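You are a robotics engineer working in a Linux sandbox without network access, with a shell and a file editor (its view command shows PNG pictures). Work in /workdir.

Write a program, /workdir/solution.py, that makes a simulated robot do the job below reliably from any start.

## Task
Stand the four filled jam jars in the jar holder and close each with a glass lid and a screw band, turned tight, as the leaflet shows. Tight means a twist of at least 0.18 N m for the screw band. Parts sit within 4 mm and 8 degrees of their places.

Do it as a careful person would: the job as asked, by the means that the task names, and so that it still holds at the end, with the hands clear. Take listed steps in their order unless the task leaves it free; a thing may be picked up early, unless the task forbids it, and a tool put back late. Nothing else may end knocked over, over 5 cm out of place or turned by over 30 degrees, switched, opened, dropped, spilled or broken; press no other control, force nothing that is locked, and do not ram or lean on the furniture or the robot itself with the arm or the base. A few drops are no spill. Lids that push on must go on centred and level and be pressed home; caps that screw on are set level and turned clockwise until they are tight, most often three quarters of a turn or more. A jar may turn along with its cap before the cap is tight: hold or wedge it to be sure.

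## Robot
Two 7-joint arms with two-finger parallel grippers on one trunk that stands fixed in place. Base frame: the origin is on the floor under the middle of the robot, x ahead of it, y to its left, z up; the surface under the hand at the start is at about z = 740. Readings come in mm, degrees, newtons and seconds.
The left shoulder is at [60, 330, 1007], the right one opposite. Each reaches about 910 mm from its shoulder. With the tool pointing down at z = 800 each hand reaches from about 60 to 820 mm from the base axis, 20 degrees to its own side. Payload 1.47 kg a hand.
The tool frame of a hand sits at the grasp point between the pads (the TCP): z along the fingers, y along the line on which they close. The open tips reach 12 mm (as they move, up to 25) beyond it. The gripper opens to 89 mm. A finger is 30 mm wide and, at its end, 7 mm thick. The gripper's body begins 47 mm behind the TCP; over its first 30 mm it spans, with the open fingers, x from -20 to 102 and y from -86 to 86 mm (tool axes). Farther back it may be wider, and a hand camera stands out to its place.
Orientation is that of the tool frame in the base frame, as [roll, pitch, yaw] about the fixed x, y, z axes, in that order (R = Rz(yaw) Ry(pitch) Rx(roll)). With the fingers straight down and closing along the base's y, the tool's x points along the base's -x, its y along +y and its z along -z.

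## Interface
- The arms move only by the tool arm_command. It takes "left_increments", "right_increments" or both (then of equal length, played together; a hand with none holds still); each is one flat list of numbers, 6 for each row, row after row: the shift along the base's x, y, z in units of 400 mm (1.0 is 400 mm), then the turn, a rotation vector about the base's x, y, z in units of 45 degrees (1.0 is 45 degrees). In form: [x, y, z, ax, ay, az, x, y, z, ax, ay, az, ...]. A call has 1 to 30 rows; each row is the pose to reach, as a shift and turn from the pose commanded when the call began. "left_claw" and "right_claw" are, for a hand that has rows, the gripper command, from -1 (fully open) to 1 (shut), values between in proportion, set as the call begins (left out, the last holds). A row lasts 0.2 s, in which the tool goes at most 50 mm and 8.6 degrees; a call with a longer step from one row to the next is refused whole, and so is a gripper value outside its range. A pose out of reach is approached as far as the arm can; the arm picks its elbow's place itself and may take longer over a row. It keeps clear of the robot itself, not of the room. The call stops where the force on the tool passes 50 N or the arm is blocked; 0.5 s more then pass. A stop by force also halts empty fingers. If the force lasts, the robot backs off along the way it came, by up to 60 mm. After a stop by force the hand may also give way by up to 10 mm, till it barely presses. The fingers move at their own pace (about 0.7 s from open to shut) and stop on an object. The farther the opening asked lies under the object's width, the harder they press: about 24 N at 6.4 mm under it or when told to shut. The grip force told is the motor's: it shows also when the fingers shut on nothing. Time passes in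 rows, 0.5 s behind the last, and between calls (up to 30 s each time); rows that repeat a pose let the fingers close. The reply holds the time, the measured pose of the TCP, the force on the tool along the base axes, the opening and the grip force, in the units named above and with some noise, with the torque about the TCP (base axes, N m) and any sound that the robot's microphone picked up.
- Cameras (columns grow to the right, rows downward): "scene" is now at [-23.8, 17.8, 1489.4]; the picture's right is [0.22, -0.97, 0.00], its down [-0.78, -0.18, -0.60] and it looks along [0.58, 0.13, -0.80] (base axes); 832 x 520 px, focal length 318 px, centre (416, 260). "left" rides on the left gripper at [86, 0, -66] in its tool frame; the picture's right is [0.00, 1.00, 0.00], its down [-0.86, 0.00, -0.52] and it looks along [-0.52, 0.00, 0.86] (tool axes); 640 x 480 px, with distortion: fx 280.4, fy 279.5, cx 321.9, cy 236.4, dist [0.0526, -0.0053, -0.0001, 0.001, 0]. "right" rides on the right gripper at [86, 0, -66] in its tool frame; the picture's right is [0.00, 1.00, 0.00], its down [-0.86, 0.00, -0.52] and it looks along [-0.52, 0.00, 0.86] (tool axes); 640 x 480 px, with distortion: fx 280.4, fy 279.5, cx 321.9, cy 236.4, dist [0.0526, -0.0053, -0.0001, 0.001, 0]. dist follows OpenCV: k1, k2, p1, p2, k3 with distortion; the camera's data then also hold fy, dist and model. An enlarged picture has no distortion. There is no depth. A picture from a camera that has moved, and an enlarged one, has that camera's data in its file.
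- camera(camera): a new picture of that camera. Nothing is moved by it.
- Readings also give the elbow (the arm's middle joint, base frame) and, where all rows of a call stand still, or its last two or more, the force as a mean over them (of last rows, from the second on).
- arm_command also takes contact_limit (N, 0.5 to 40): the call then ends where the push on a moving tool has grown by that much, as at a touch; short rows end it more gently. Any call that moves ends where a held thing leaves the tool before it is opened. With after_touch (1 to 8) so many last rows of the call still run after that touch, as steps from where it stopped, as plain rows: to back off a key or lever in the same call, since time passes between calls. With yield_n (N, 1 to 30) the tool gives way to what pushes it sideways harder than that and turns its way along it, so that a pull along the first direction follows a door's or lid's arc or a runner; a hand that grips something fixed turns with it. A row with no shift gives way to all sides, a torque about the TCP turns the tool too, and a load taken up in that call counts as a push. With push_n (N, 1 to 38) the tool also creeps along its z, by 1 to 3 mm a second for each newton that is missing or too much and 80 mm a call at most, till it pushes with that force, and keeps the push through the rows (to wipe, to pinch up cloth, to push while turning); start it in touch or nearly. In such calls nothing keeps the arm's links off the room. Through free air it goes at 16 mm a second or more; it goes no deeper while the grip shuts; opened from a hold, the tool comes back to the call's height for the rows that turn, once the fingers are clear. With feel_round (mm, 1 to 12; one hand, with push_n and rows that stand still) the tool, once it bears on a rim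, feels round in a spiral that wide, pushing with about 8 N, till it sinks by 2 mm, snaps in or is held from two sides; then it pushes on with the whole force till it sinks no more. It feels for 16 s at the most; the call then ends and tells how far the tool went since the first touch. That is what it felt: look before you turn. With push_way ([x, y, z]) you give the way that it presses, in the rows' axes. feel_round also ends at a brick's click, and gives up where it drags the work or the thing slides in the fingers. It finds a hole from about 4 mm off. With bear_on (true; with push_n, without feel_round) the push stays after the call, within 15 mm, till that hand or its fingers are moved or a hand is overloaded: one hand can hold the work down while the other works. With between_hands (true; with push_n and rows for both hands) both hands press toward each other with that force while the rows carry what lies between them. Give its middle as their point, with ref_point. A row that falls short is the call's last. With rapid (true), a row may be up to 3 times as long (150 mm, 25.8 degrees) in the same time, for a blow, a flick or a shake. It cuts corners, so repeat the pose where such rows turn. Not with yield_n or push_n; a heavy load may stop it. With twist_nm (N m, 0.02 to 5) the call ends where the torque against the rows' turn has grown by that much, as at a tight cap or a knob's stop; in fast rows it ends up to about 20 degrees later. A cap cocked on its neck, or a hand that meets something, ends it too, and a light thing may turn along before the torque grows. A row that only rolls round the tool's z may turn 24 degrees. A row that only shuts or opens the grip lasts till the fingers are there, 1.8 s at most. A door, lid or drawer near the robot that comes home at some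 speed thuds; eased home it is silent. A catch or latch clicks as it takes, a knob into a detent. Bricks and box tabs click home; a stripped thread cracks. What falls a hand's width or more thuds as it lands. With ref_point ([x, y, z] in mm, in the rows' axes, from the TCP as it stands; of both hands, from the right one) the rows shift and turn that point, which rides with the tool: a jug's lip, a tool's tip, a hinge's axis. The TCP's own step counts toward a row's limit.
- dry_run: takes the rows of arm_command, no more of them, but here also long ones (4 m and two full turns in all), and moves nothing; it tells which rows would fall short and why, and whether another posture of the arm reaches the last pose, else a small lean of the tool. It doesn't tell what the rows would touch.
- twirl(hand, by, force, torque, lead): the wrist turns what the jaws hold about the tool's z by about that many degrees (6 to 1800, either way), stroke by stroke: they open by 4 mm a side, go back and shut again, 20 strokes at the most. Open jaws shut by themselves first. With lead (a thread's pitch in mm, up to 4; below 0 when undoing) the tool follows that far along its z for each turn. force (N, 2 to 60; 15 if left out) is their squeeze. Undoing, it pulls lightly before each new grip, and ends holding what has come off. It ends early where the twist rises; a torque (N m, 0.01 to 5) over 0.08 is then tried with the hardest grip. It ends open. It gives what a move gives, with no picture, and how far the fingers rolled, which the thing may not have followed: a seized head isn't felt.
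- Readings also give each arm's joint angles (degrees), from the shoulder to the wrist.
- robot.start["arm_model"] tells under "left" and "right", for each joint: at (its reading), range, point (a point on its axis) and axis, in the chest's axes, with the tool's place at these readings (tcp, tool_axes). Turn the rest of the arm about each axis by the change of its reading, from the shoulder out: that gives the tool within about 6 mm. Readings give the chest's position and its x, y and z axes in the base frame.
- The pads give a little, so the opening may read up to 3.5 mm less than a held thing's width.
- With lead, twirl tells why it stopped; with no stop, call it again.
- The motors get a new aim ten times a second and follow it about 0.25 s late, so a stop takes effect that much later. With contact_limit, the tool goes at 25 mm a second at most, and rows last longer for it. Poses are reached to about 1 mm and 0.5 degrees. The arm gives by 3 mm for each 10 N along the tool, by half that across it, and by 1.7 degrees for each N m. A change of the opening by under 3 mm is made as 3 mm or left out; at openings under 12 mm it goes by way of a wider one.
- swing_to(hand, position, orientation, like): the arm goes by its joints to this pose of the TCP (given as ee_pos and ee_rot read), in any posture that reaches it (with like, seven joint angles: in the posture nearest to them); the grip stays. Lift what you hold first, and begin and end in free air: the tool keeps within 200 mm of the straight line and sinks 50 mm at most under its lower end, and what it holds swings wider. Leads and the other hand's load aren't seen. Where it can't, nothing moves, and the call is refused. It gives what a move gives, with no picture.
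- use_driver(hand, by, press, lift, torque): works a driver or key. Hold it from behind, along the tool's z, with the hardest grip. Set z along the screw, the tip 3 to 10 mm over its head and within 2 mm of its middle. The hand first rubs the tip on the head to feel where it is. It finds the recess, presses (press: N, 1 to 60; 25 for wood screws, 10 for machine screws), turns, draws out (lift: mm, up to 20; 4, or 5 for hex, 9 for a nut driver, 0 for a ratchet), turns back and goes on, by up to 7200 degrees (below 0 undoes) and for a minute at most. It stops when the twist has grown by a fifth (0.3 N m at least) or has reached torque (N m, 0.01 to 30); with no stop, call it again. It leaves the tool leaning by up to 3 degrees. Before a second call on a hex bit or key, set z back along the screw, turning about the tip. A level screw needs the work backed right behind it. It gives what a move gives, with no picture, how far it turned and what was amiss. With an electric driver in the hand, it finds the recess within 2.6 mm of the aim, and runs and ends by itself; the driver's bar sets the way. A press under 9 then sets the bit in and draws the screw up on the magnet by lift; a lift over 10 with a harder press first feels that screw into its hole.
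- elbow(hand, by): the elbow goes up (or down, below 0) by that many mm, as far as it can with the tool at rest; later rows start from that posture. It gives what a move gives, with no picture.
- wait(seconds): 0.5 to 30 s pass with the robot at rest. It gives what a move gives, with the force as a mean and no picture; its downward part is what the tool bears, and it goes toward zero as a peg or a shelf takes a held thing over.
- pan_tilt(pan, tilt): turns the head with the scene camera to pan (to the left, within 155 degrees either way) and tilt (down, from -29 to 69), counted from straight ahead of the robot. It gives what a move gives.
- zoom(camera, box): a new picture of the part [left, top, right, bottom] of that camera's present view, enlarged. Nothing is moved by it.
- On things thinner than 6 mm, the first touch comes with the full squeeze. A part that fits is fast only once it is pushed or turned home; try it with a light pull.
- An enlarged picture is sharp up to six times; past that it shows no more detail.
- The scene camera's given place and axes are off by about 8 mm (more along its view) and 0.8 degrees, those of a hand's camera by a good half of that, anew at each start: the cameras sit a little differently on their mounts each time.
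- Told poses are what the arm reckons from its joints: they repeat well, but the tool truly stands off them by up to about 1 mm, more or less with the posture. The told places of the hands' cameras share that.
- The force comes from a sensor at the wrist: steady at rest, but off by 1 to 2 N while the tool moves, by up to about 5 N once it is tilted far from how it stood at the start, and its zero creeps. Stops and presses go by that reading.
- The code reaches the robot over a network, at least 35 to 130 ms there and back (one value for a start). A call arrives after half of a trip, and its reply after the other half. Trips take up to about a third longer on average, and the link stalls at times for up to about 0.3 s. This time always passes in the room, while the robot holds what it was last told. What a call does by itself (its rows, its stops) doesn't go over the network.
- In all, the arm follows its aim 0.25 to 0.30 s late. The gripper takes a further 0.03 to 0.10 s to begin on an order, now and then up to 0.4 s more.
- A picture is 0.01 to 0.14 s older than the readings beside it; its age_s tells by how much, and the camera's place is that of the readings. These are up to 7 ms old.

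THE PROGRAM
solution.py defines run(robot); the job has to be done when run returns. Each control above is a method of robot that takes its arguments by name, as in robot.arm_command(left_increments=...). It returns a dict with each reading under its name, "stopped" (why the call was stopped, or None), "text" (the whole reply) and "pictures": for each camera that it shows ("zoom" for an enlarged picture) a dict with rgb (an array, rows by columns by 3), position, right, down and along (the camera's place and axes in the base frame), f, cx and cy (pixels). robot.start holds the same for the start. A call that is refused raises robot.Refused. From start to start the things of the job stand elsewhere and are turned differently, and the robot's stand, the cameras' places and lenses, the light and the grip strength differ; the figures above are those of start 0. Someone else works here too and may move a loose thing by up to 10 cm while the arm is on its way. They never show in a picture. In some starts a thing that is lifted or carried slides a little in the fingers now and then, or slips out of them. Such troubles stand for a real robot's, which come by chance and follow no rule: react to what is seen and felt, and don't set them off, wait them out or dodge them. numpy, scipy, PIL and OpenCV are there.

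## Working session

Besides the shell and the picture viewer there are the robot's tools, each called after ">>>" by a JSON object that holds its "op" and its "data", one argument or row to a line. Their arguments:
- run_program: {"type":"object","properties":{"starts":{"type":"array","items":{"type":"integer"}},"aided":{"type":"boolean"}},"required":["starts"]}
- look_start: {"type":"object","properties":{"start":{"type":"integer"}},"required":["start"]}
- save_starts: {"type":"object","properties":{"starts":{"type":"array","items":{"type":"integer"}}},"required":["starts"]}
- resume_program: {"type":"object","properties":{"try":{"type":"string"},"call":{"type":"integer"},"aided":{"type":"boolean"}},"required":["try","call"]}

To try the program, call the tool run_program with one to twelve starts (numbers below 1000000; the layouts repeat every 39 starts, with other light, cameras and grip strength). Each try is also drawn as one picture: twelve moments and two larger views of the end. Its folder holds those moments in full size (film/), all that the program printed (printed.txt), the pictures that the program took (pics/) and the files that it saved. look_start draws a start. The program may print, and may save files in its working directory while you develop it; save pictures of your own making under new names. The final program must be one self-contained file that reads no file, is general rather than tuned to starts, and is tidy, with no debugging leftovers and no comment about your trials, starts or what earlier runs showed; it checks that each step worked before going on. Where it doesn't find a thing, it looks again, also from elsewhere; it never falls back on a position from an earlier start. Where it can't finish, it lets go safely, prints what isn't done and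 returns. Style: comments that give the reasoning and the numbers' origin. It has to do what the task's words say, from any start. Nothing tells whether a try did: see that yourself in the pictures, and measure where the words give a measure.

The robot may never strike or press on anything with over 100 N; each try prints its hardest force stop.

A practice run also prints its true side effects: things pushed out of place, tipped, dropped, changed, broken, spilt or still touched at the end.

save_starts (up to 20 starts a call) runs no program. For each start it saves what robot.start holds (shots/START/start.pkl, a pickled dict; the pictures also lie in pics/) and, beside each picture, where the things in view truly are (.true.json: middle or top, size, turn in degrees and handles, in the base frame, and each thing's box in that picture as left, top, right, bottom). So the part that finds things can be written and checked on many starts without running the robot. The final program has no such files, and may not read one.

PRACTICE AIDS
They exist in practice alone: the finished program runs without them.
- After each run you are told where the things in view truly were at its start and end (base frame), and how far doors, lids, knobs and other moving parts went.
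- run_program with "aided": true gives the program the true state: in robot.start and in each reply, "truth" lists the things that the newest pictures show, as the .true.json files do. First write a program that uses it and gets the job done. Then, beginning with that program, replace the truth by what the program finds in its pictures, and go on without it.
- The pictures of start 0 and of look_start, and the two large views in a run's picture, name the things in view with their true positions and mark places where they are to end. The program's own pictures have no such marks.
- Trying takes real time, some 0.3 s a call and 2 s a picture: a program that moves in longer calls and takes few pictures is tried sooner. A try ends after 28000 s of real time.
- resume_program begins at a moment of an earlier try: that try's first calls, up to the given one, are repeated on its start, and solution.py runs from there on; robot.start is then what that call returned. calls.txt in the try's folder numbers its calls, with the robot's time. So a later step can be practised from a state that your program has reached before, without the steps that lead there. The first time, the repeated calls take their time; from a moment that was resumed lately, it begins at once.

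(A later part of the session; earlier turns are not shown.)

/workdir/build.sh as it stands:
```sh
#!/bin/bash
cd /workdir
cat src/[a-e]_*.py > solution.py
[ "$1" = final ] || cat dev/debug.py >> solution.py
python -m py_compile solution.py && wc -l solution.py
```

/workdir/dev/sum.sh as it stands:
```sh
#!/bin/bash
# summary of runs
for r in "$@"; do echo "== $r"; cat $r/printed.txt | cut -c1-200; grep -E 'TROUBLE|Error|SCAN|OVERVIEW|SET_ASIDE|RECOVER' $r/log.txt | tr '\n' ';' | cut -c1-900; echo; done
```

>>> {"op": "run_program", "data": {
  "starts": [94,117,119,121,123,125,127,129,131,133,135,136],
  "aided": false
}}

```text
start 94: the program ran to its end; ended at 577 s after 384 calls; force stops 0; side effects: none; picture: runs/039_start94/film.png
truly, at the start (base frame, mm): filled jam jar middle [402.0, 250.0, 777.0], turned 128.0 degrees; glass jar lid middle [550.0, 148.0, 748.0], turned 157.0 degrees; filled jam jar middle [649.0, 292.0, 777.0], turned 5.0 degrees; glass jar lid middle [469.0, -173.0, 748.0], turned 89.0 degrees; filled jam jar middle [358.0, -7.0, 777.0], turned -34.0 degrees; glass jar lid middle [679.0, -142.0, 748.0], turned 53.0 degrees; filled jam jar middle [343.0, 108.0, 777.0], turned 162.0 degrees; glass jar lid middle [785.0, -218.0, 748.0], turned -9.0 degrees; screw band middle [695.0, -57.0, 750.0], turned -49.0 degrees; screw band middle [529.0, -293.0, 750.0], turned -156.0 degrees; screw band middle [689.0, -240.0, 750.0], turned -116.0 degrees; screw band middle [807.0, -348.0, 750.0], turned 93.0 degrees; sound rhubarb stick middle [537.0, -392.0, 757.0], turned 3.0 degrees; blemished rhubarb stick middle [537.0, -446.0, 757.0], turned -2.0 degrees; sound rhubarb stick middle [663.0, -392.0, 757.0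], turned 0.0 degrees; sound rhubarb stick middle [537.0, -500.0, 757.0], turned 4.0 degrees
truly, at the end (base frame, mm): filled jam jar middle [617.0, 32.0, 791.0], turned 90.0 degrees; glass jar lid middle [526.0, 31.0, 830.0], turned 158.0 degrees; filled jam jar middle [616.0, -60.0, 791.0], turned -150.0 degrees; glass jar lid middle [616.0, -61.0, 830.0], turned 89.0 degrees; filled jam jar middle [525.0, 31.0, 791.0], turned -90.0 degrees; glass jar lid middle [616.0, 32.0, 830.0], turned 69.0 degrees; filled jam jar middle [524.0, -61.0, 791.0], turned 89.0 degrees; glass jar lid middle [525.0, -62.0, 830.0], turned 8.0 degrees; screw band middle [617.0, 32.0, 827.0], turned -149.0 degrees; screw band middle [525.0, 31.0, 827.0], turned 131.0 degrees; screw band middle [616.0, -60.0, 827.0], turned 130.0 degrees; screw band middle [524.0, -61.0, 827.0], turned 29.0 degrees; sound rhubarb stick middle [537.0, -392.0, 757.0], turned 3.0 degrees; blemished rhubarb stick middle [537.0, -446.0, 757.0], turned -2.0 degrees; sound rhubarb stick middle [537.0, -500.0, 757.0], turned 4.0 degrees; sound rhubarb stick middle [663.0, -392.0, 757.0], turned 0.0 degrees
All four jars are closed tight.

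start 117: the program ran to its end; ended at 685 s after 409 calls; force stops 0; side effects: none; picture: runs/039_start117/film.png
truly, at the start (base frame, mm): filled jam jar middle [396.0, 266.0, 777.0], turned -42.0 degrees; glass jar lid middle [501.0, -114.0, 748.0], turned -170.0 degrees; filled jam jar middle [494.0, 257.0, 777.0], turned -145.0 degrees; glass jar lid middle [327.0, 113.0, 748.0], turned 173.0 degrees; filled jam jar middle [676.0, 262.0, 777.0], turned 166.0 degrees; glass jar lid middle [440.0, -4.0, 748.0], turned -156.0 degrees; filled jam jar middle [584.0, 418.0, 777.0], turned 105.0 degrees; glass jar lid middle [699.0, 67.0, 748.0], turned -67.0 degrees; screw band middle [406.0, 119.0, 750.0], turned 128.0 degrees; screw band middle [586.0, -144.0, 750.0], turned -36.0 degrees; screw band middle [706.0, -206.0, 750.0], turned 105.0 degrees; screw band middle [697.0, -79.0, 750.0], turned 139.0 degrees; sound rhubarb stick middle [537.0, -292.0, 757.0], turned 3.0 degrees; blemished rhubarb stick middle [537.0, -346.0, 757.0], turned -2.0 degrees; sound rhubarb stick middle [663.0, -292.0, 757.0], turned 0.0 degrees; sound rhubarb stick middle [663.0, -346.0, 757.0], turned 3.0 degrees
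truly, at the end (base frame, mm): filled jam jar middle [616.0, 39.0, 791.0], turned -89.0 degrees; glass jar lid middle [616.0, 38.0, 830.0], turned -151.0 degrees; filled jam jar middle [524.0, 131.0, 791.0], turned 151.0 degrees; glass jar lid middle [525.0, 131.0, 830.0], turned 159.0 degrees; filled jam jar middle [616.0, 131.0, 791.0], turned 88.0 degrees; glass jar lid middle [524.0, 38.0, 830.0], turned -140.0 degrees; filled jam jar middle [525.0, 39.0, 791.0], turned -90.0 degrees; glass jar lid middle [617.0, 131.0, 830.0], turned -69.0 degrees; screw band middle [616.0, 131.0, 827.0], turned 33.0 degrees; screw band middle [616.0, 39.0, 827.0], turned -118.0 degrees; screw band middle [524.0, 131.0, 827.0], turned 70.0 degrees; screw band middle [525.0, 39.0, 827.0], turned 27.0 degrees; blemished rhubarb stick middle [537.0, -346.0, 757.0], turned -2.0 degrees; sound rhubarb stick middle [537.0, -400.0, 757.0], turned 3.0 degrees; sound rhubarb stick middle [537.0, -292.0, 757.0], turned 3.0 degrees; sound rhubarb stick middle [537.0, -454.0, 757.0], turned -3.0 degrees
Trouble: the left arm was stopped in row 5 (left hand): the held thing left the tool; the commanded pose is now the measured one.
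All four jars are closed tight.

start 119: the program ran to its end; ended at 589 s after 372 calls; force stops 0; side effects: none; picture: runs/039_start119/film.png
truly, at the start (base frame, mm): filled jam jar middle [337.0, 245.0, 777.0], turned -170.0 degrees; glass jar lid middle [394.0, -19.0, 748.0], turned 92.0 degrees; filled jam jar middle [507.0, 268.0, 777.0], turned 8.0 degrees; glass jar lid middle [728.0, 112.0, 748.0], turned -112.0 degrees; filled jam jar middle [641.0, 293.0, 777.0], turned -86.0 degrees; glass jar lid middle [565.0, -65.0, 748.0], turned -28.0 degrees; filled jam jar middle [699.0, 390.0, 777.0], turned 92.0 degrees; glass jar lid middle [398.0, 63.0, 748.0], turned 82.0 degrees; screw band middle [621.0, -142.0, 750.0], turned -169.0 degrees; screw band middle [471.0, -145.0, 750.0], turned -44.0 degrees; screw band middle [809.0, -158.0, 750.0], turned -10.0 degrees; screw band middle [723.0, -90.0, 750.0], turned 138.0 degrees; sound rhubarb stick middle [537.0, -292.0, 757.0], turned 3.0 degrees; sound rhubarb stick middle [663.0, -292.0, 757.0], turned 0.0 degrees; blemished rhubarb stick middle [537.0, -346.0, 757.0], turned -2.0 degrees
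truly, at the end (base frame, mm): filled jam jar middle [523.0, 131.0, 791.0], turned 150.0 degrees; glass jar lid middle [616.0, 131.0, 830.0], turned 122.0 degrees; filled jam jar middle [524.0, 39.0, 791.0], turned -150.0 degrees; glass jar lid middle [523.0, 132.0, 830.0], turned -112.0 degrees; filled jam jar middle [616.0, 131.0, 791.0], turned -92.0 degrees; glass jar lid middle [525.0, 39.0, 830.0], turned -29.0 degrees; filled jam jar middle [616.0, 39.0, 791.0], turned 91.0 degrees; glass jar lid middle [617.0, 38.0, 830.0], turned 98.0 degrees; screw band middle [616.0, 39.0, 827.0], turned 131.0 degrees; screw band middle [616.0, 131.0, 827.0], turned -113.0 degrees; screw band middle [523.0, 131.0, 827.0], turned -66.0 degrees; screw band middle [524.0, 39.0, 827.0], turned 38.0 degrees; blemished rhubarb stick middle [537.0, -346.0, 757.0], turned -2.0 degrees; sound rhubarb stick middle [537.0, -400.0, 757.0], turned 3.0 degrees; sound rhubarb stick middle [537.0, -292.0, 757.0], turned 3.0 degrees; sound rhubarb stick middle [537.0, -454.0, 757.0], turned -3.0 degrees
All four jars are closed tight.

start 121: the program ran to its end; ended at 623 s after 377 calls; force stops 0; side effects: none; picture: runs/039_start121/film.png
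truly, at the start (base frame, mm): filled jam jar middle [480.0, 123.0, 777.0], turned 118.0 degrees; glass jar lid middle [578.0, -235.0, 748.0], turned 49.0 degrees; filled jam jar middle [698.0, 182.0, 777.0], turned -35.0 degrees; glass jar lid middle [380.0, -6.0, 748.0], turned -50.0 degrees; filled jam jar middle [724.0, -153.0, 777.0], turned 77.0 degrees; glass jar lid middle [795.0, -407.0, 748.0], turned 21.0 degrees; filled jam jar middle [663.0, 272.0, 777.0], turned 4.0 degrees; glass jar lid middle [689.0, -291.0, 748.0], turned 163.0 degrees; screw band middle [417.0, -115.0, 750.0], turned -99.0 degrees; screw band middle [485.0, -247.0, 750.0], turned -23.0 degrees; screw band middle [290.0, -268.0, 750.0], turned -120.0 degrees; screw band middle [715.0, -14.0, 750.0], turned -165.0 degrees; sound rhubarb stick middle [537.0, -442.0, 757.0], turned 3.0 degrees
truly, at the end (base frame, mm): filled jam jar middle [616.0, -111.0, 791.0], turned 151.0 degrees; glass jar lid middle [616.0, -110.0, 830.0], turned 61.0 degrees; filled jam jar middle [524.0, -19.0, 791.0], turned -31.0 degrees; glass jar lid middle [524.0, -18.0, 830.0], turned -68.0 degrees; filled jam jar middle [616.0, -19.0, 791.0], turned 89.0 degrees; glass jar lid middle [525.0, -111.0, 830.0], turned 49.0 degrees; filled jam jar middle [524.0, -111.0, 791.0], turned 29.0 degrees; glass jar lid middle [616.0, -19.0, 830.0], turned -168.0 degrees; screw band middle [524.0, -19.0, 827.0], turned 164.0 degrees; screw band middle [616.0, -19.0, 827.0], turned -96.0 degrees; screw band middle [524.0, -111.0, 827.0], turned 176.0 degrees; screw band middle [616.0, -111.0, 827.0], turned 99.0 degrees; sound rhubarb stick middle [537.0, -442.0, 757.0], turned 3.0 degrees; blemished rhubarb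 stick middle [537.0, -496.0, 757.0], turned -2.0 degrees; sound rhubarb stick middle [663.0, -442.0, 757.0], turned 0.0 degrees; sound rhubarb stick middle [537.0, -550.0, 757.0], turned 4.0 degrees
All four jars are closed tight.

start 123: the program ran to its end; ended at 649 s after 433 calls; force stops 0; side effects: none; picture: runs/039_start123/film.png
truly, at the start (base frame, mm): filled jam jar middle [725.0, 110.0, 777.0], turned -133.0 degrees; glass jar lid middle [415.0, 16.0, 748.0], turned 23.0 degrees; filled jam jar middle [479.0, 243.0, 777.0], turned -89.0 degrees; glass jar lid middle [596.0, -134.0, 748.0], turned -173.0 degrees; filled jam jar middle [590.0, 228.0, 777.0], turned 178.0 degrees; glass jar lid middle [354.0, -77.0, 748.0], turned -167.0 degrees; filled jam jar middle [288.0, 255.0, 777.0], turned -22.0 degrees; glass jar lid middle [730.0, -51.0, 748.0], turned 169.0 degrees; screw band middle [436.0, -114.0, 750.0], turned -15.0 degrees; screw band middle [777.0, -314.0, 750.0], turned 151.0 degrees; screw band middle [505.0, -229.0, 750.0], turned -89.0 degrees; screw band middle [618.0, -244.0, 750.0], turned -86.0 degrees; sound rhubarb stick middle [537.0, -342.0, 757.0], turned 3.0 degrees; blemished rhubarb stick middle [537.0, -396.0, 757.0], turned -2.0 degrees; sound rhubarb stick middle [537.0, -450.0, 757.0], turned 4.0 degrees; sound rhubarb stick middle [663.0, -342.0, 757.0], turned 0.0 degrees
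truly, at the end (base frame, mm): filled jam jar middle [616.0, 81.0, 791.0], turned -92.0 degrees; glass jar lid middle [524.0, 81.0, 830.0], turned 21.0 degrees; filled jam jar middle [524.0, -11.0, 791.0], turned 28.0 degrees; glass jar lid middle [616.0, 80.0, 830.0], turned -161.0 degrees; filled jam jar middle [616.0, -11.0, 791.0], turned 151.0 degrees; glass jar lid middle [616.0, -11.0, 830.0], turned -179.0 degrees; filled jam jar middle [524.0, 81.0, 791.0], turned -151.0 degrees; glass jar lid middle [525.0, -11.0, 830.0], turned -177.0 degrees; screw band middle [616.0, -11.0, 827.0], turned -82.0 degrees; screw band middle [524.0, -11.0, 827.0], turned 82.0 degrees; screw band middle [616.0, 81.0, 827.0], turned 176.0 degrees; screw band middle [524.0, 81.0, 827.0], turned -133.0 degrees; sound rhubarb stick middle [537.0, -342.0, 757.0], turned 3.0 degrees; blemished rhubarb stick middle [537.0, -396.0, 757.0], turned -2.0 degrees; sound rhubarb stick middle [537.0, -450.0, 757.0], turned 4.0 degrees; sound rhubarb stick middle [537.0, -504.0, 757.0], turned -3.0 degrees
Trouble: the left arm was stopped in row 5 (left hand): the held thing left the tool; the commanded pose is now the measured one.
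Trouble: the right arm was stopped in row 5 (right hand): the held thing left the tool; the commanded pose is now the measured one.
All four jars are closed tight.

start 125: the program ran to its end; ended at 602 s after 373 calls; force stops 0; side effects: none; picture: runs/039_start125/film.png
truly, at the start (base frame, mm): filled jam jar middle [616.0, 230.0, 777.0], turned -78.0 degrees; glass jar lid middle [912.0, -244.0, 748.0], turned -115.0 degrees; filled jam jar middle [457.0, 141.0, 777.0], turned -81.0 degrees; glass jar lid middle [608.0, -197.0, 748.0], turned -147.0 degrees; filled jam jar middle [708.0, 176.0, 777.0], turned -98.0 degrees; glass jar lid middle [473.0, -124.0, 748.0], turned -13.0 degrees; filled jam jar middle [749.0, 333.0, 777.0], turned 22.0 degrees; glass jar lid middle [785.0, 5.0, 748.0], turned 151.0 degrees; screw band middle [436.0, -39.0, 750.0], turned -133.0 degrees; screw band middle [598.0, -278.0, 750.0], turned 62.0 degrees; screw band middle [487.0, -290.0, 750.0], turned 108.0 degrees; screw band middle [769.0, -176.0, 750.0], turned -70.0 degrees; sound rhubarb stick middle [587.0, -392.0, 757.0], turned 3.0 degrees; blemished rhubarb stick middle [587.0, -446.0, 757.0], turned -2.0 degrees
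truly, at the end (base frame, mm): filled jam jar middle [666.0, 32.0, 791.0], turned -150.0 degrees; glass jar lid middle [574.0, -61.0, 830.0], turned -104.0 degrees; filled jam jar middle [666.0, -61.0, 791.0], turned -32.0 degrees; glass jar lid middle [665.0, -60.0, 830.0], turned -129.0 degrees; filled jam jar middle [574.0, 31.0, 791.0], turned -149.0 degrees; glass jar lid middle [666.0, 32.0, 830.0], turned 6.0 degrees; filled jam jar middle [575.0, -61.0, 791.0], turned 29.0 degrees; glass jar lid middle [574.0, 31.0, 830.0], turned 166.0 degrees; screw band middle [666.0, 32.0, 827.0], turned 136.0 degrees; screw band middle [666.0, -61.0, 827.0], turned -14.0 degrees; screw band middle [574.0, 31.0, 827.0], turned 19.0 degrees; screw band middle [575.0, -61.0, 827.0], turned -154.0 degrees; sound rhubarb stick middle [587.0, -392.0, 757.0], turned 3.0 degrees; blemished rhubarb stick middle [587.0, -446.0, 757.0], turned -2.0 degrees; sound rhubarb stick middle [587.0, -500.0, 757.0], turned 4.0 degrees; sound rhubarb stick middle [587.0, -554.0, 757.0], turned -3.0 degrees
All four jars are closed tight.

start 127: the program ran to its end; ended at 575 s after 368 calls; force stops 0; side effects: none; picture: runs/039_start127/film.png
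truly, at the start (base frame, mm): filled jam jar middle [526.0, 345.0, 777.0], turned 117.0 degrees; glass jar lid middle [387.0, 84.0, 748.0], turned -112.0 degrees; filled jam jar middle [744.0, 447.0, 777.0], turned 167.0 degrees; glass jar lid middle [723.0, 17.0, 748.0], turned -159.0 degrees; filled jam jar middle [713.0, 179.0, 777.0], turned 109.0 degrees; glass jar lid middle [590.0, -85.0, 748.0], turned 0.0 degrees; filled jam jar middle [649.0, 295.0, 777.0], turned -106.0 degrees; glass jar lid middle [502.0, 247.0, 748.0], turned -20.0 degrees; screw band middle [513.0, -78.0, 750.0], turned -69.0 degrees; screw band middle [407.0, -130.0, 750.0], turned 89.0 degrees; screw band middle [543.0, -203.0, 750.0], turned -114.0 degrees; screw band middle [725.0, -187.0, 750.0], turned 85.0 degrees; sound rhubarb stick middle [537.0, -292.0, 757.0], turned 3.0 degrees; blemished rhubarb stick middle [537.0, -346.0, 757.0], turned -2.0 degrees
truly, at the end (base frame, mm): filled jam jar middle [616.0, 39.0, 791.0], turned 90.0 degrees; glass jar lid middle [617.0, 39.0, 830.0], turned -100.0 degrees; filled jam jar middle [524.0, 39.0, 791.0], turned 89.0 degrees; glass jar lid middle [616.0, 130.0, 830.0], turned -160.0 degrees; filled jam jar middle [616.0, 130.0, 791.0], turned 150.0 degrees; glass jar lid middle [525.0, 130.0, 830.0], turned 14.0 degrees; filled jam jar middle [525.0, 131.0, 791.0], turned 150.0 degrees; glass jar lid middle [524.0, 39.0, 830.0], turned -35.0 degrees; screw band middle [616.0, 39.0, 827.0], turned -166.0 degrees; screw band middle [616.0, 130.0, 827.0], turned 17.0 degrees; screw band middle [524.0, 39.0, 827.0], turned -172.0 degrees; screw band middle [525.0, 131.0, 827.0], turned 47.0 degrees; blemished rhubarb stick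 middle [537.0, -346.0, 757.0], turned -2.0 degrees; sound rhubarb stick middle [537.0, -400.0, 757.0], turned 3.0 degrees; sound rhubarb stick middle [537.0, -292.0, 757.0], turned 3.0 degrees; sound rhubarb stick middle [537.0, -454.0, 757.0], turned -3.0 degrees
All four jars are closed tight.

start 129: the program ran to its end; ended at 600 s after 369 calls; force stops 0; side effects: none; picture: runs/039_start129/film.png
truly, at the start (base frame, mm): filled jam jar middle [717.0, 338.0, 777.0], turned 78.0 degrees; glass jar lid middle [573.0, -57.0, 748.0], turned -73.0 degrees; filled jam jar middle [512.0, 493.0, 777.0], turned -70.0 degrees; glass jar lid middle [404.0, -70.0, 748.0], turned 144.0 degrees; filled jam jar middle [725.0, 117.0, 777.0], turned 105.0 degrees; glass jar lid middle [422.0, 232.0, 748.0], turned -64.0 degrees; filled jam jar middle [569.0, 311.0, 777.0], turned -111.0 degrees; glass jar lid middle [665.0, -10.0, 748.0], turned -19.0 degrees; screw band middle [488.0, -142.0, 750.0], turned 57.0 degrees; screw band middle [800.0, -216.0, 750.0], turned 115.0 degrees; screw band middle [738.0, -28.0, 750.0], turned -178.0 degrees; screw band middle [658.0, -137.0, 750.0], turned -78.0 degrees; sound rhubarb stick middle [537.0, -242.0, 757.0], turned 3.0 degrees; blemished rhubarb stick middle [537.0, -296.0, 757.0], turned -2.0 degrees; sound rhubarb stick middle [537.0, -350.0, 757.0], turned 3.0 degrees
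truly, at the end (base frame, mm): filled jam jar middle [524.0, 89.0, 791.0], turned 30.0 degrees; glass jar lid middle [614.0, 180.0, 830.0], turned -43.0 degrees; filled jam jar middle [616.0, 89.0, 791.0], turned -91.0 degrees; glass jar lid middle [616.0, 90.0, 830.0], turned 170.0 degrees; filled jam jar middle [615.0, 181.0, 791.0], turned 90.0 degrees; glass jar lid middle [524.0, 181.0, 830.0], turned -65.0 degrees; filled jam jar middle [524.0, 181.0, 791.0], turned 148.0 degrees; glass jar lid middle [524.0, 89.0, 830.0], turned -20.0 degrees; screw band middle [615.0, 181.0, 827.0], turned -18.0 degrees; screw band middle [524.0, 181.0, 827.0], turned 45.0 degrees; screw band middle [524.0, 89.0, 827.0], turned 107.0 degrees; screw band middle [616.0, 89.0, 827.0], turned 177.0 degrees; sound rhubarb stick middle [537.0, -350.0, 757.0], turned 3.0 degrees; blemished rhubarb stick middle [537.0, -296.0, 757.0], turned -2.0 degrees; sound rhubarb stick middle [537.0, -404.0, 757.0], turned -3.0 degrees; sound rhubarb stick middle [537.0, -458.0, 757.0], turned -1.0 degrees
All four jars are closed tight.

start 131: the program ran to its end; ended at 575 s after 383 calls; force stops 0; side effects: none; picture: runs/039_start131/film.png
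truly, at the start (base frame, mm): filled jam jar middle [479.0, 291.0, 777.0], turned 6.0 degrees; glass jar lid middle [401.0, -120.0, 748.0], turned -155.0 degrees; filled jam jar middle [728.0, 392.0, 777.0], turned -73.0 degrees; glass jar lid middle [593.0, -131.0, 748.0], turned -101.0 degrees; filled jam jar middle [709.0, -52.0, 777.0], turned -44.0 degrees; glass jar lid middle [680.0, 206.0, 748.0], turned 175.0 degrees; filled jam jar middle [590.0, 272.0, 777.0], turned 78.0 degrees; glass jar lid middle [756.0, -222.0, 748.0], turned 177.0 degrees; screw band middle [395.0, 55.0, 750.0], turned 110.0 degrees; screw band middle [678.0, -137.0, 750.0], turned 1.0 degrees; screw band middle [516.0, -194.0, 750.0], turned 82.0 degrees; screw band middle [677.0, -237.0, 750.0], turned -60.0 degrees; sound rhubarb stick middle [537.0, -342.0, 757.0], turned 3.0 degrees; blemished rhubarb stick middle [537.0, -396.0, 757.0], turned -2.0 degrees; sound rhubarb stick middle [663.0, -342.0, 757.0], turned 0.0 degrees; sound rhubarb stick middle [537.0, -450.0, 757.0], turned 4.0 degrees
truly, at the end (base frame, mm): filled jam jar middle [616.0, -11.0, 791.0], turned -30.0 degrees; glass jar lid middle [617.0, 81.0, 830.0], turned -126.0 degrees; filled jam jar middle [524.0, 80.0, 791.0], turned -90.0 degrees; glass jar lid middle [524.0, -10.0, 830.0], turned -72.0 degrees; filled jam jar middle [616.0, 81.0, 791.0], turned 30.0 degrees; glass jar lid middle [616.0, -10.0, 830.0], turned 160.0 degrees; filled jam jar middle [523.0, -10.0, 791.0], turned 90.0 degrees; glass jar lid middle [525.0, 81.0, 830.0], turned -156.0 degrees; screw band middle [616.0, 81.0, 827.0], turned 1.0 degrees; screw band middle [524.0, 80.0, 827.0], turned -102.0 degrees; screw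 band middle [616.0, -11.0, 827.0], turned -2.0 degrees; screw band middle [523.0, -10.0, 827.0], turned -176.0 degrees; sound rhubarb stick middle [537.0, -342.0, 757.0], turned 3.0 degrees; blemished rhubarb stick middle [537.0, -396.0, 757.0], turned -2.0 degrees; sound rhubarb stick middle [537.0, -450.0, 757.0], turned 4.0 degrees; sound rhubarb stick middle [537.0, -504.0, 757.0], turned -3.0 degrees
All four jars are closed tight.

start 133: the program ran to its end; ended at 547 s after 367 calls; force stops 0; side effects: none; picture: runs/039_start133/film.png
truly, at the start (base frame, mm): filled jam jar middle [402.0, 250.0, 777.0], turned 128.0 degrees; glass jar lid middle [550.0, 148.0, 748.0], turned 157.0 degrees; filled jam jar middle [649.0, 292.0, 777.0], turned 5.0 degrees; glass jar lid middle [469.0, -173.0, 748.0], turned 89.0 degrees; filled jam jar middle [358.0, -7.0, 777.0], turned -34.0 degrees; glass jar lid middle [679.0, -142.0, 748.0], turned 53.0 degrees; filled jam jar middle [343.0, 108.0, 777.0], turned 162.0 degrees; glass jar lid middle [785.0, -218.0, 748.0], turned -9.0 degrees; screw band middle [695.0, -57.0, 750.0], turned -49.0 degrees; screw band middle [529.0, -293.0, 750.0], turned -156.0 degrees; screw band middle [689.0, -240.0, 750.0], turned -116.0 degrees; screw band middle [807.0, -348.0, 750.0], turned 93.0 degrees; sound rhubarb stick middle [537.0, -392.0, 757.0], turned 3.0 degrees; blemished rhubarb stick middle [537.0, -446.0, 757.0], turned -2.0 degrees; sound rhubarb stick middle [663.0, -392.0, 757.0], turned 0.0 degrees; sound rhubarb stick middle [537.0, -500.0, 757.0], turned 4.0 degrees
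truly, at the end (base frame, mm): filled jam jar middle [617.0, -61.0, 791.0], turned 89.0 degrees; glass jar lid middle [524.0, -60.0, 830.0], turned 141.0 degrees; filled jam jar middle [616.0, 31.0, 791.0], turned 30.0 degrees; glass jar lid middle [616.0, 32.0, 830.0], turned 103.0 degrees; filled jam jar middle [524.0, -61.0, 791.0], turned -92.0 degrees; glass jar lid middle [617.0, -61.0, 830.0], turned 68.0 degrees; filled jam jar middle [525.0, 31.0, 791.0], turned 90.0 degrees; glass jar lid middle [525.0, 31.0, 830.0], turned 21.0 degrees; screw band middle [617.0, -61.0, 827.0], turned -153.0 degrees; screw band middle [524.0, -61.0, 827.0], turned 156.0 degrees; screw band middle [616.0, 31.0, 827.0], turned -158.0 degrees; screw band middle [525.0, 31.0, 827.0], turned 32.0 degrees; sound rhubarb stick middle [537.0, -392.0, 757.0], turned 3.0 degrees; blemished rhubarb stick middle [537.0, -446.0, 757.0], turned -2.0 degrees; sound rhubarb stick middle [537.0, -500.0, 757.0], turned 4.0 degrees; sound rhubarb stick middle [663.0, -392.0, 757.0], turned 0.0 degrees
All four jars are closed tight.

start 135: the program ran to its end; ended at 610 s after 376 calls; force stops 0; side effects: none; picture: runs/039_start135/film.png
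truly, at the start (base frame, mm): filled jam jar middle [374.0, 250.0, 777.0], turned 85.0 degrees; glass jar lid middle [560.0, 143.0, 748.0], turned 85.0 degrees; filled jam jar middle [492.0, 322.0, 777.0], turned 45.0 degrees; glass jar lid middle [446.0, -15.0, 748.0], turned 102.0 degrees; filled jam jar middle [752.0, 88.0, 777.0], turned -5.0 degrees; glass jar lid middle [743.0, -153.0, 748.0], turned 47.0 degrees; filled jam jar middle [654.0, 186.0, 777.0], turned 23.0 degrees; glass jar lid middle [658.0, -263.0, 748.0], turned 174.0 degrees; screw band middle [531.0, -153.0, 750.0], turned -34.0 degrees; screw band middle [612.0, -165.0, 750.0], turned -10.0 degrees; screw band middle [542.0, -288.0, 750.0], turned -157.0 degrees; screw band middle [848.0, -262.0, 750.0], turned -140.0 degrees; sound rhubarb stick middle [587.0, -392.0, 757.0], turned 3.0 degrees; blemished rhubarb stick middle [587.0, -446.0, 757.0], turned -2.0 degrees
truly, at the end (base frame, mm): filled jam jar middle [666.0, -62.0, 791.0], turned -90.0 degrees; glass jar lid middle [574.0, -62.0, 830.0], turned 69.0 degrees; filled jam jar middle [666.0, 31.0, 791.0], turned 30.0 degrees; glass jar lid middle [666.0, 31.0, 830.0], turned 117.0 degrees; filled jam jar middle [575.0, 31.0, 791.0], turned -30.0 degrees; glass jar lid middle [575.0, 30.0, 830.0], turned 61.0 degrees; filled jam jar middle [574.0, -61.0, 791.0], turned 29.0 degrees; glass jar lid middle [666.0, -61.0, 830.0], turned -172.0 degrees; screw band middle [666.0, 31.0, 827.0], turned -122.0 degrees; screw band middle [574.0, -61.0, 827.0], turned -80.0 degrees; screw band middle [666.0, -62.0, 827.0], turned 117.0 degrees; screw band middle [575.0, 31.0, 827.0], turned 171.0 degrees; sound rhubarb stick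 middle [587.0, -392.0, 757.0], turned 3.0 degrees; blemished rhubarb stick middle [587.0, -446.0, 757.0], turned -2.0 degrees; sound rhubarb stick middle [587.0, -500.0, 757.0], turned 4.0 degrees; sound rhubarb stick middle [587.0, -554.0, 757.0], turned -3.0 degrees
All four jars are closed tight.

start 136: the program ran to its end; ended at 572 s after 368 calls; force stops 0; side effects: none; picture: runs/039_start136/film.png
truly, at the start (base frame, mm): filled jam jar middle [357.0, 334.0, 777.0], turned 25.0 degrees; glass jar lid middle [476.0, 240.0, 748.0], turned -164.0 degrees; filled jam jar middle [592.0, 320.0, 777.0], turned -156.0 degrees; glass jar lid middle [395.0, 105.0, 748.0], turned -144.0 degrees; filled jam jar middle [593.0, 230.0, 777.0], turned -7.0 degrees; glass jar lid middle [727.0, 161.0, 748.0], turned 85.0 degrees; filled jam jar middle [777.0, 423.0, 777.0], turned -46.0 degrees; glass jar lid middle [730.0, 46.0, 748.0], turned -134.0 degrees; screw band middle [718.0, -79.0, 750.0], turned -26.0 degrees; screw band middle [597.0, -164.0, 750.0], turned 71.0 degrees; screw band middle [493.0, -87.0, 750.0], turned -85.0 degrees; screw band middle [739.0, -182.0, 750.0], turned 10.0 degrees; sound rhubarb stick middle [537.0, -292.0, 757.0], turned 3.0 degrees
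truly, at the end (base frame, mm): filled jam jar middle [524.0, 39.0, 791.0], turned -91.0 degrees; glass jar lid middle [524.0, 130.0, 830.0], turned -178.0 degrees; filled jam jar middle [616.0, 131.0, 791.0], turned -149.0 degrees; glass jar lid middle [615.0, 40.0, 830.0], turned -144.0 degrees; filled jam jar middle [616.0, 39.0, 791.0], turned -31.0 degrees; glass jar lid middle [616.0, 131.0, 830.0], turned 73.0 degrees; filled jam jar middle [524.0, 131.0, 791.0], turned -89.0 degrees; glass jar lid middle [525.0, 38.0, 830.0], turned -150.0 degrees; screw band middle [524.0, 39.0, 827.0], turned -73.0 degrees; screw band middle [616.0, 39.0, 827.0], turned 5.0 degrees; screw band middle [616.0, 131.0, 827.0], turned -154.0 degrees; screw band middle [524.0, 131.0, 827.0], turned -23.0 degrees; blemished rhubarb stick middle [537.0, -346.0, 757.0], turned -2.0 degrees; sound rhubarb stick middle [537.0, -400.0, 757.0], turned 3.0 degrees; sound rhubarb stick middle [537.0, -292.0, 757.0], turned 3.0 degrees; sound rhubarb stick middle [537.0, -454.0, 757.0], turned -3.0 degrees
All four jars are closed tight.
```

```bash
cd /workdir && dev/sum.sh runs/039_start117 runs/039_start123 | grep -v '^$' | cut -c1-400; ./build.sh final; cp -r src /tmp/src_040; tail -8 solution.py; grep -nE 'open\(|truth|pickle|_log|import' solution.py
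```

```text
== runs/039_start117
Trouble: the left arm was stopped in row 5 (left hand): the held thing left the tool; the commanded pose is now the measured one.
All four jars are closed tight.
[0] OVERVIEW ;[38] RECOVER;[40] OVERVIEW;
== runs/039_start123
Trouble: the left arm was stopped in row 5 (left hand): the held thing left the tool; the commanded pose is now the measured one.
Trouble: the right arm was stopped in row 5 (right hand): the held thing left the tool; the commanded pose is now the measured one.
All four jars are closed tight.
[0] OVERVIEW ;[86] RECOVER;[88] OVERVIEW;[104] RECOVER;[106] OVERVIEW;
1237 solution.py
        undone = [f'{count} of 4 {what}' for what, count in done.items() if count < 4]
        print(f'Not done: only {", ".join(undone)}.' if undone else 'All four jars are closed tight.')


def run(robot):
    job = Job(robot)
    job.work()
    job.report()
9:import functools
10:import itertools
11:import math
12:from dataclasses import dataclass, replace
14:import cv2
15:import numpy as np
16:from scipy import ndimage
17:from scipy.optimize import least_squares, minimize
18:from scipy.spatial import KDTree
19:from scipy.spatial.transform import Rotation
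```

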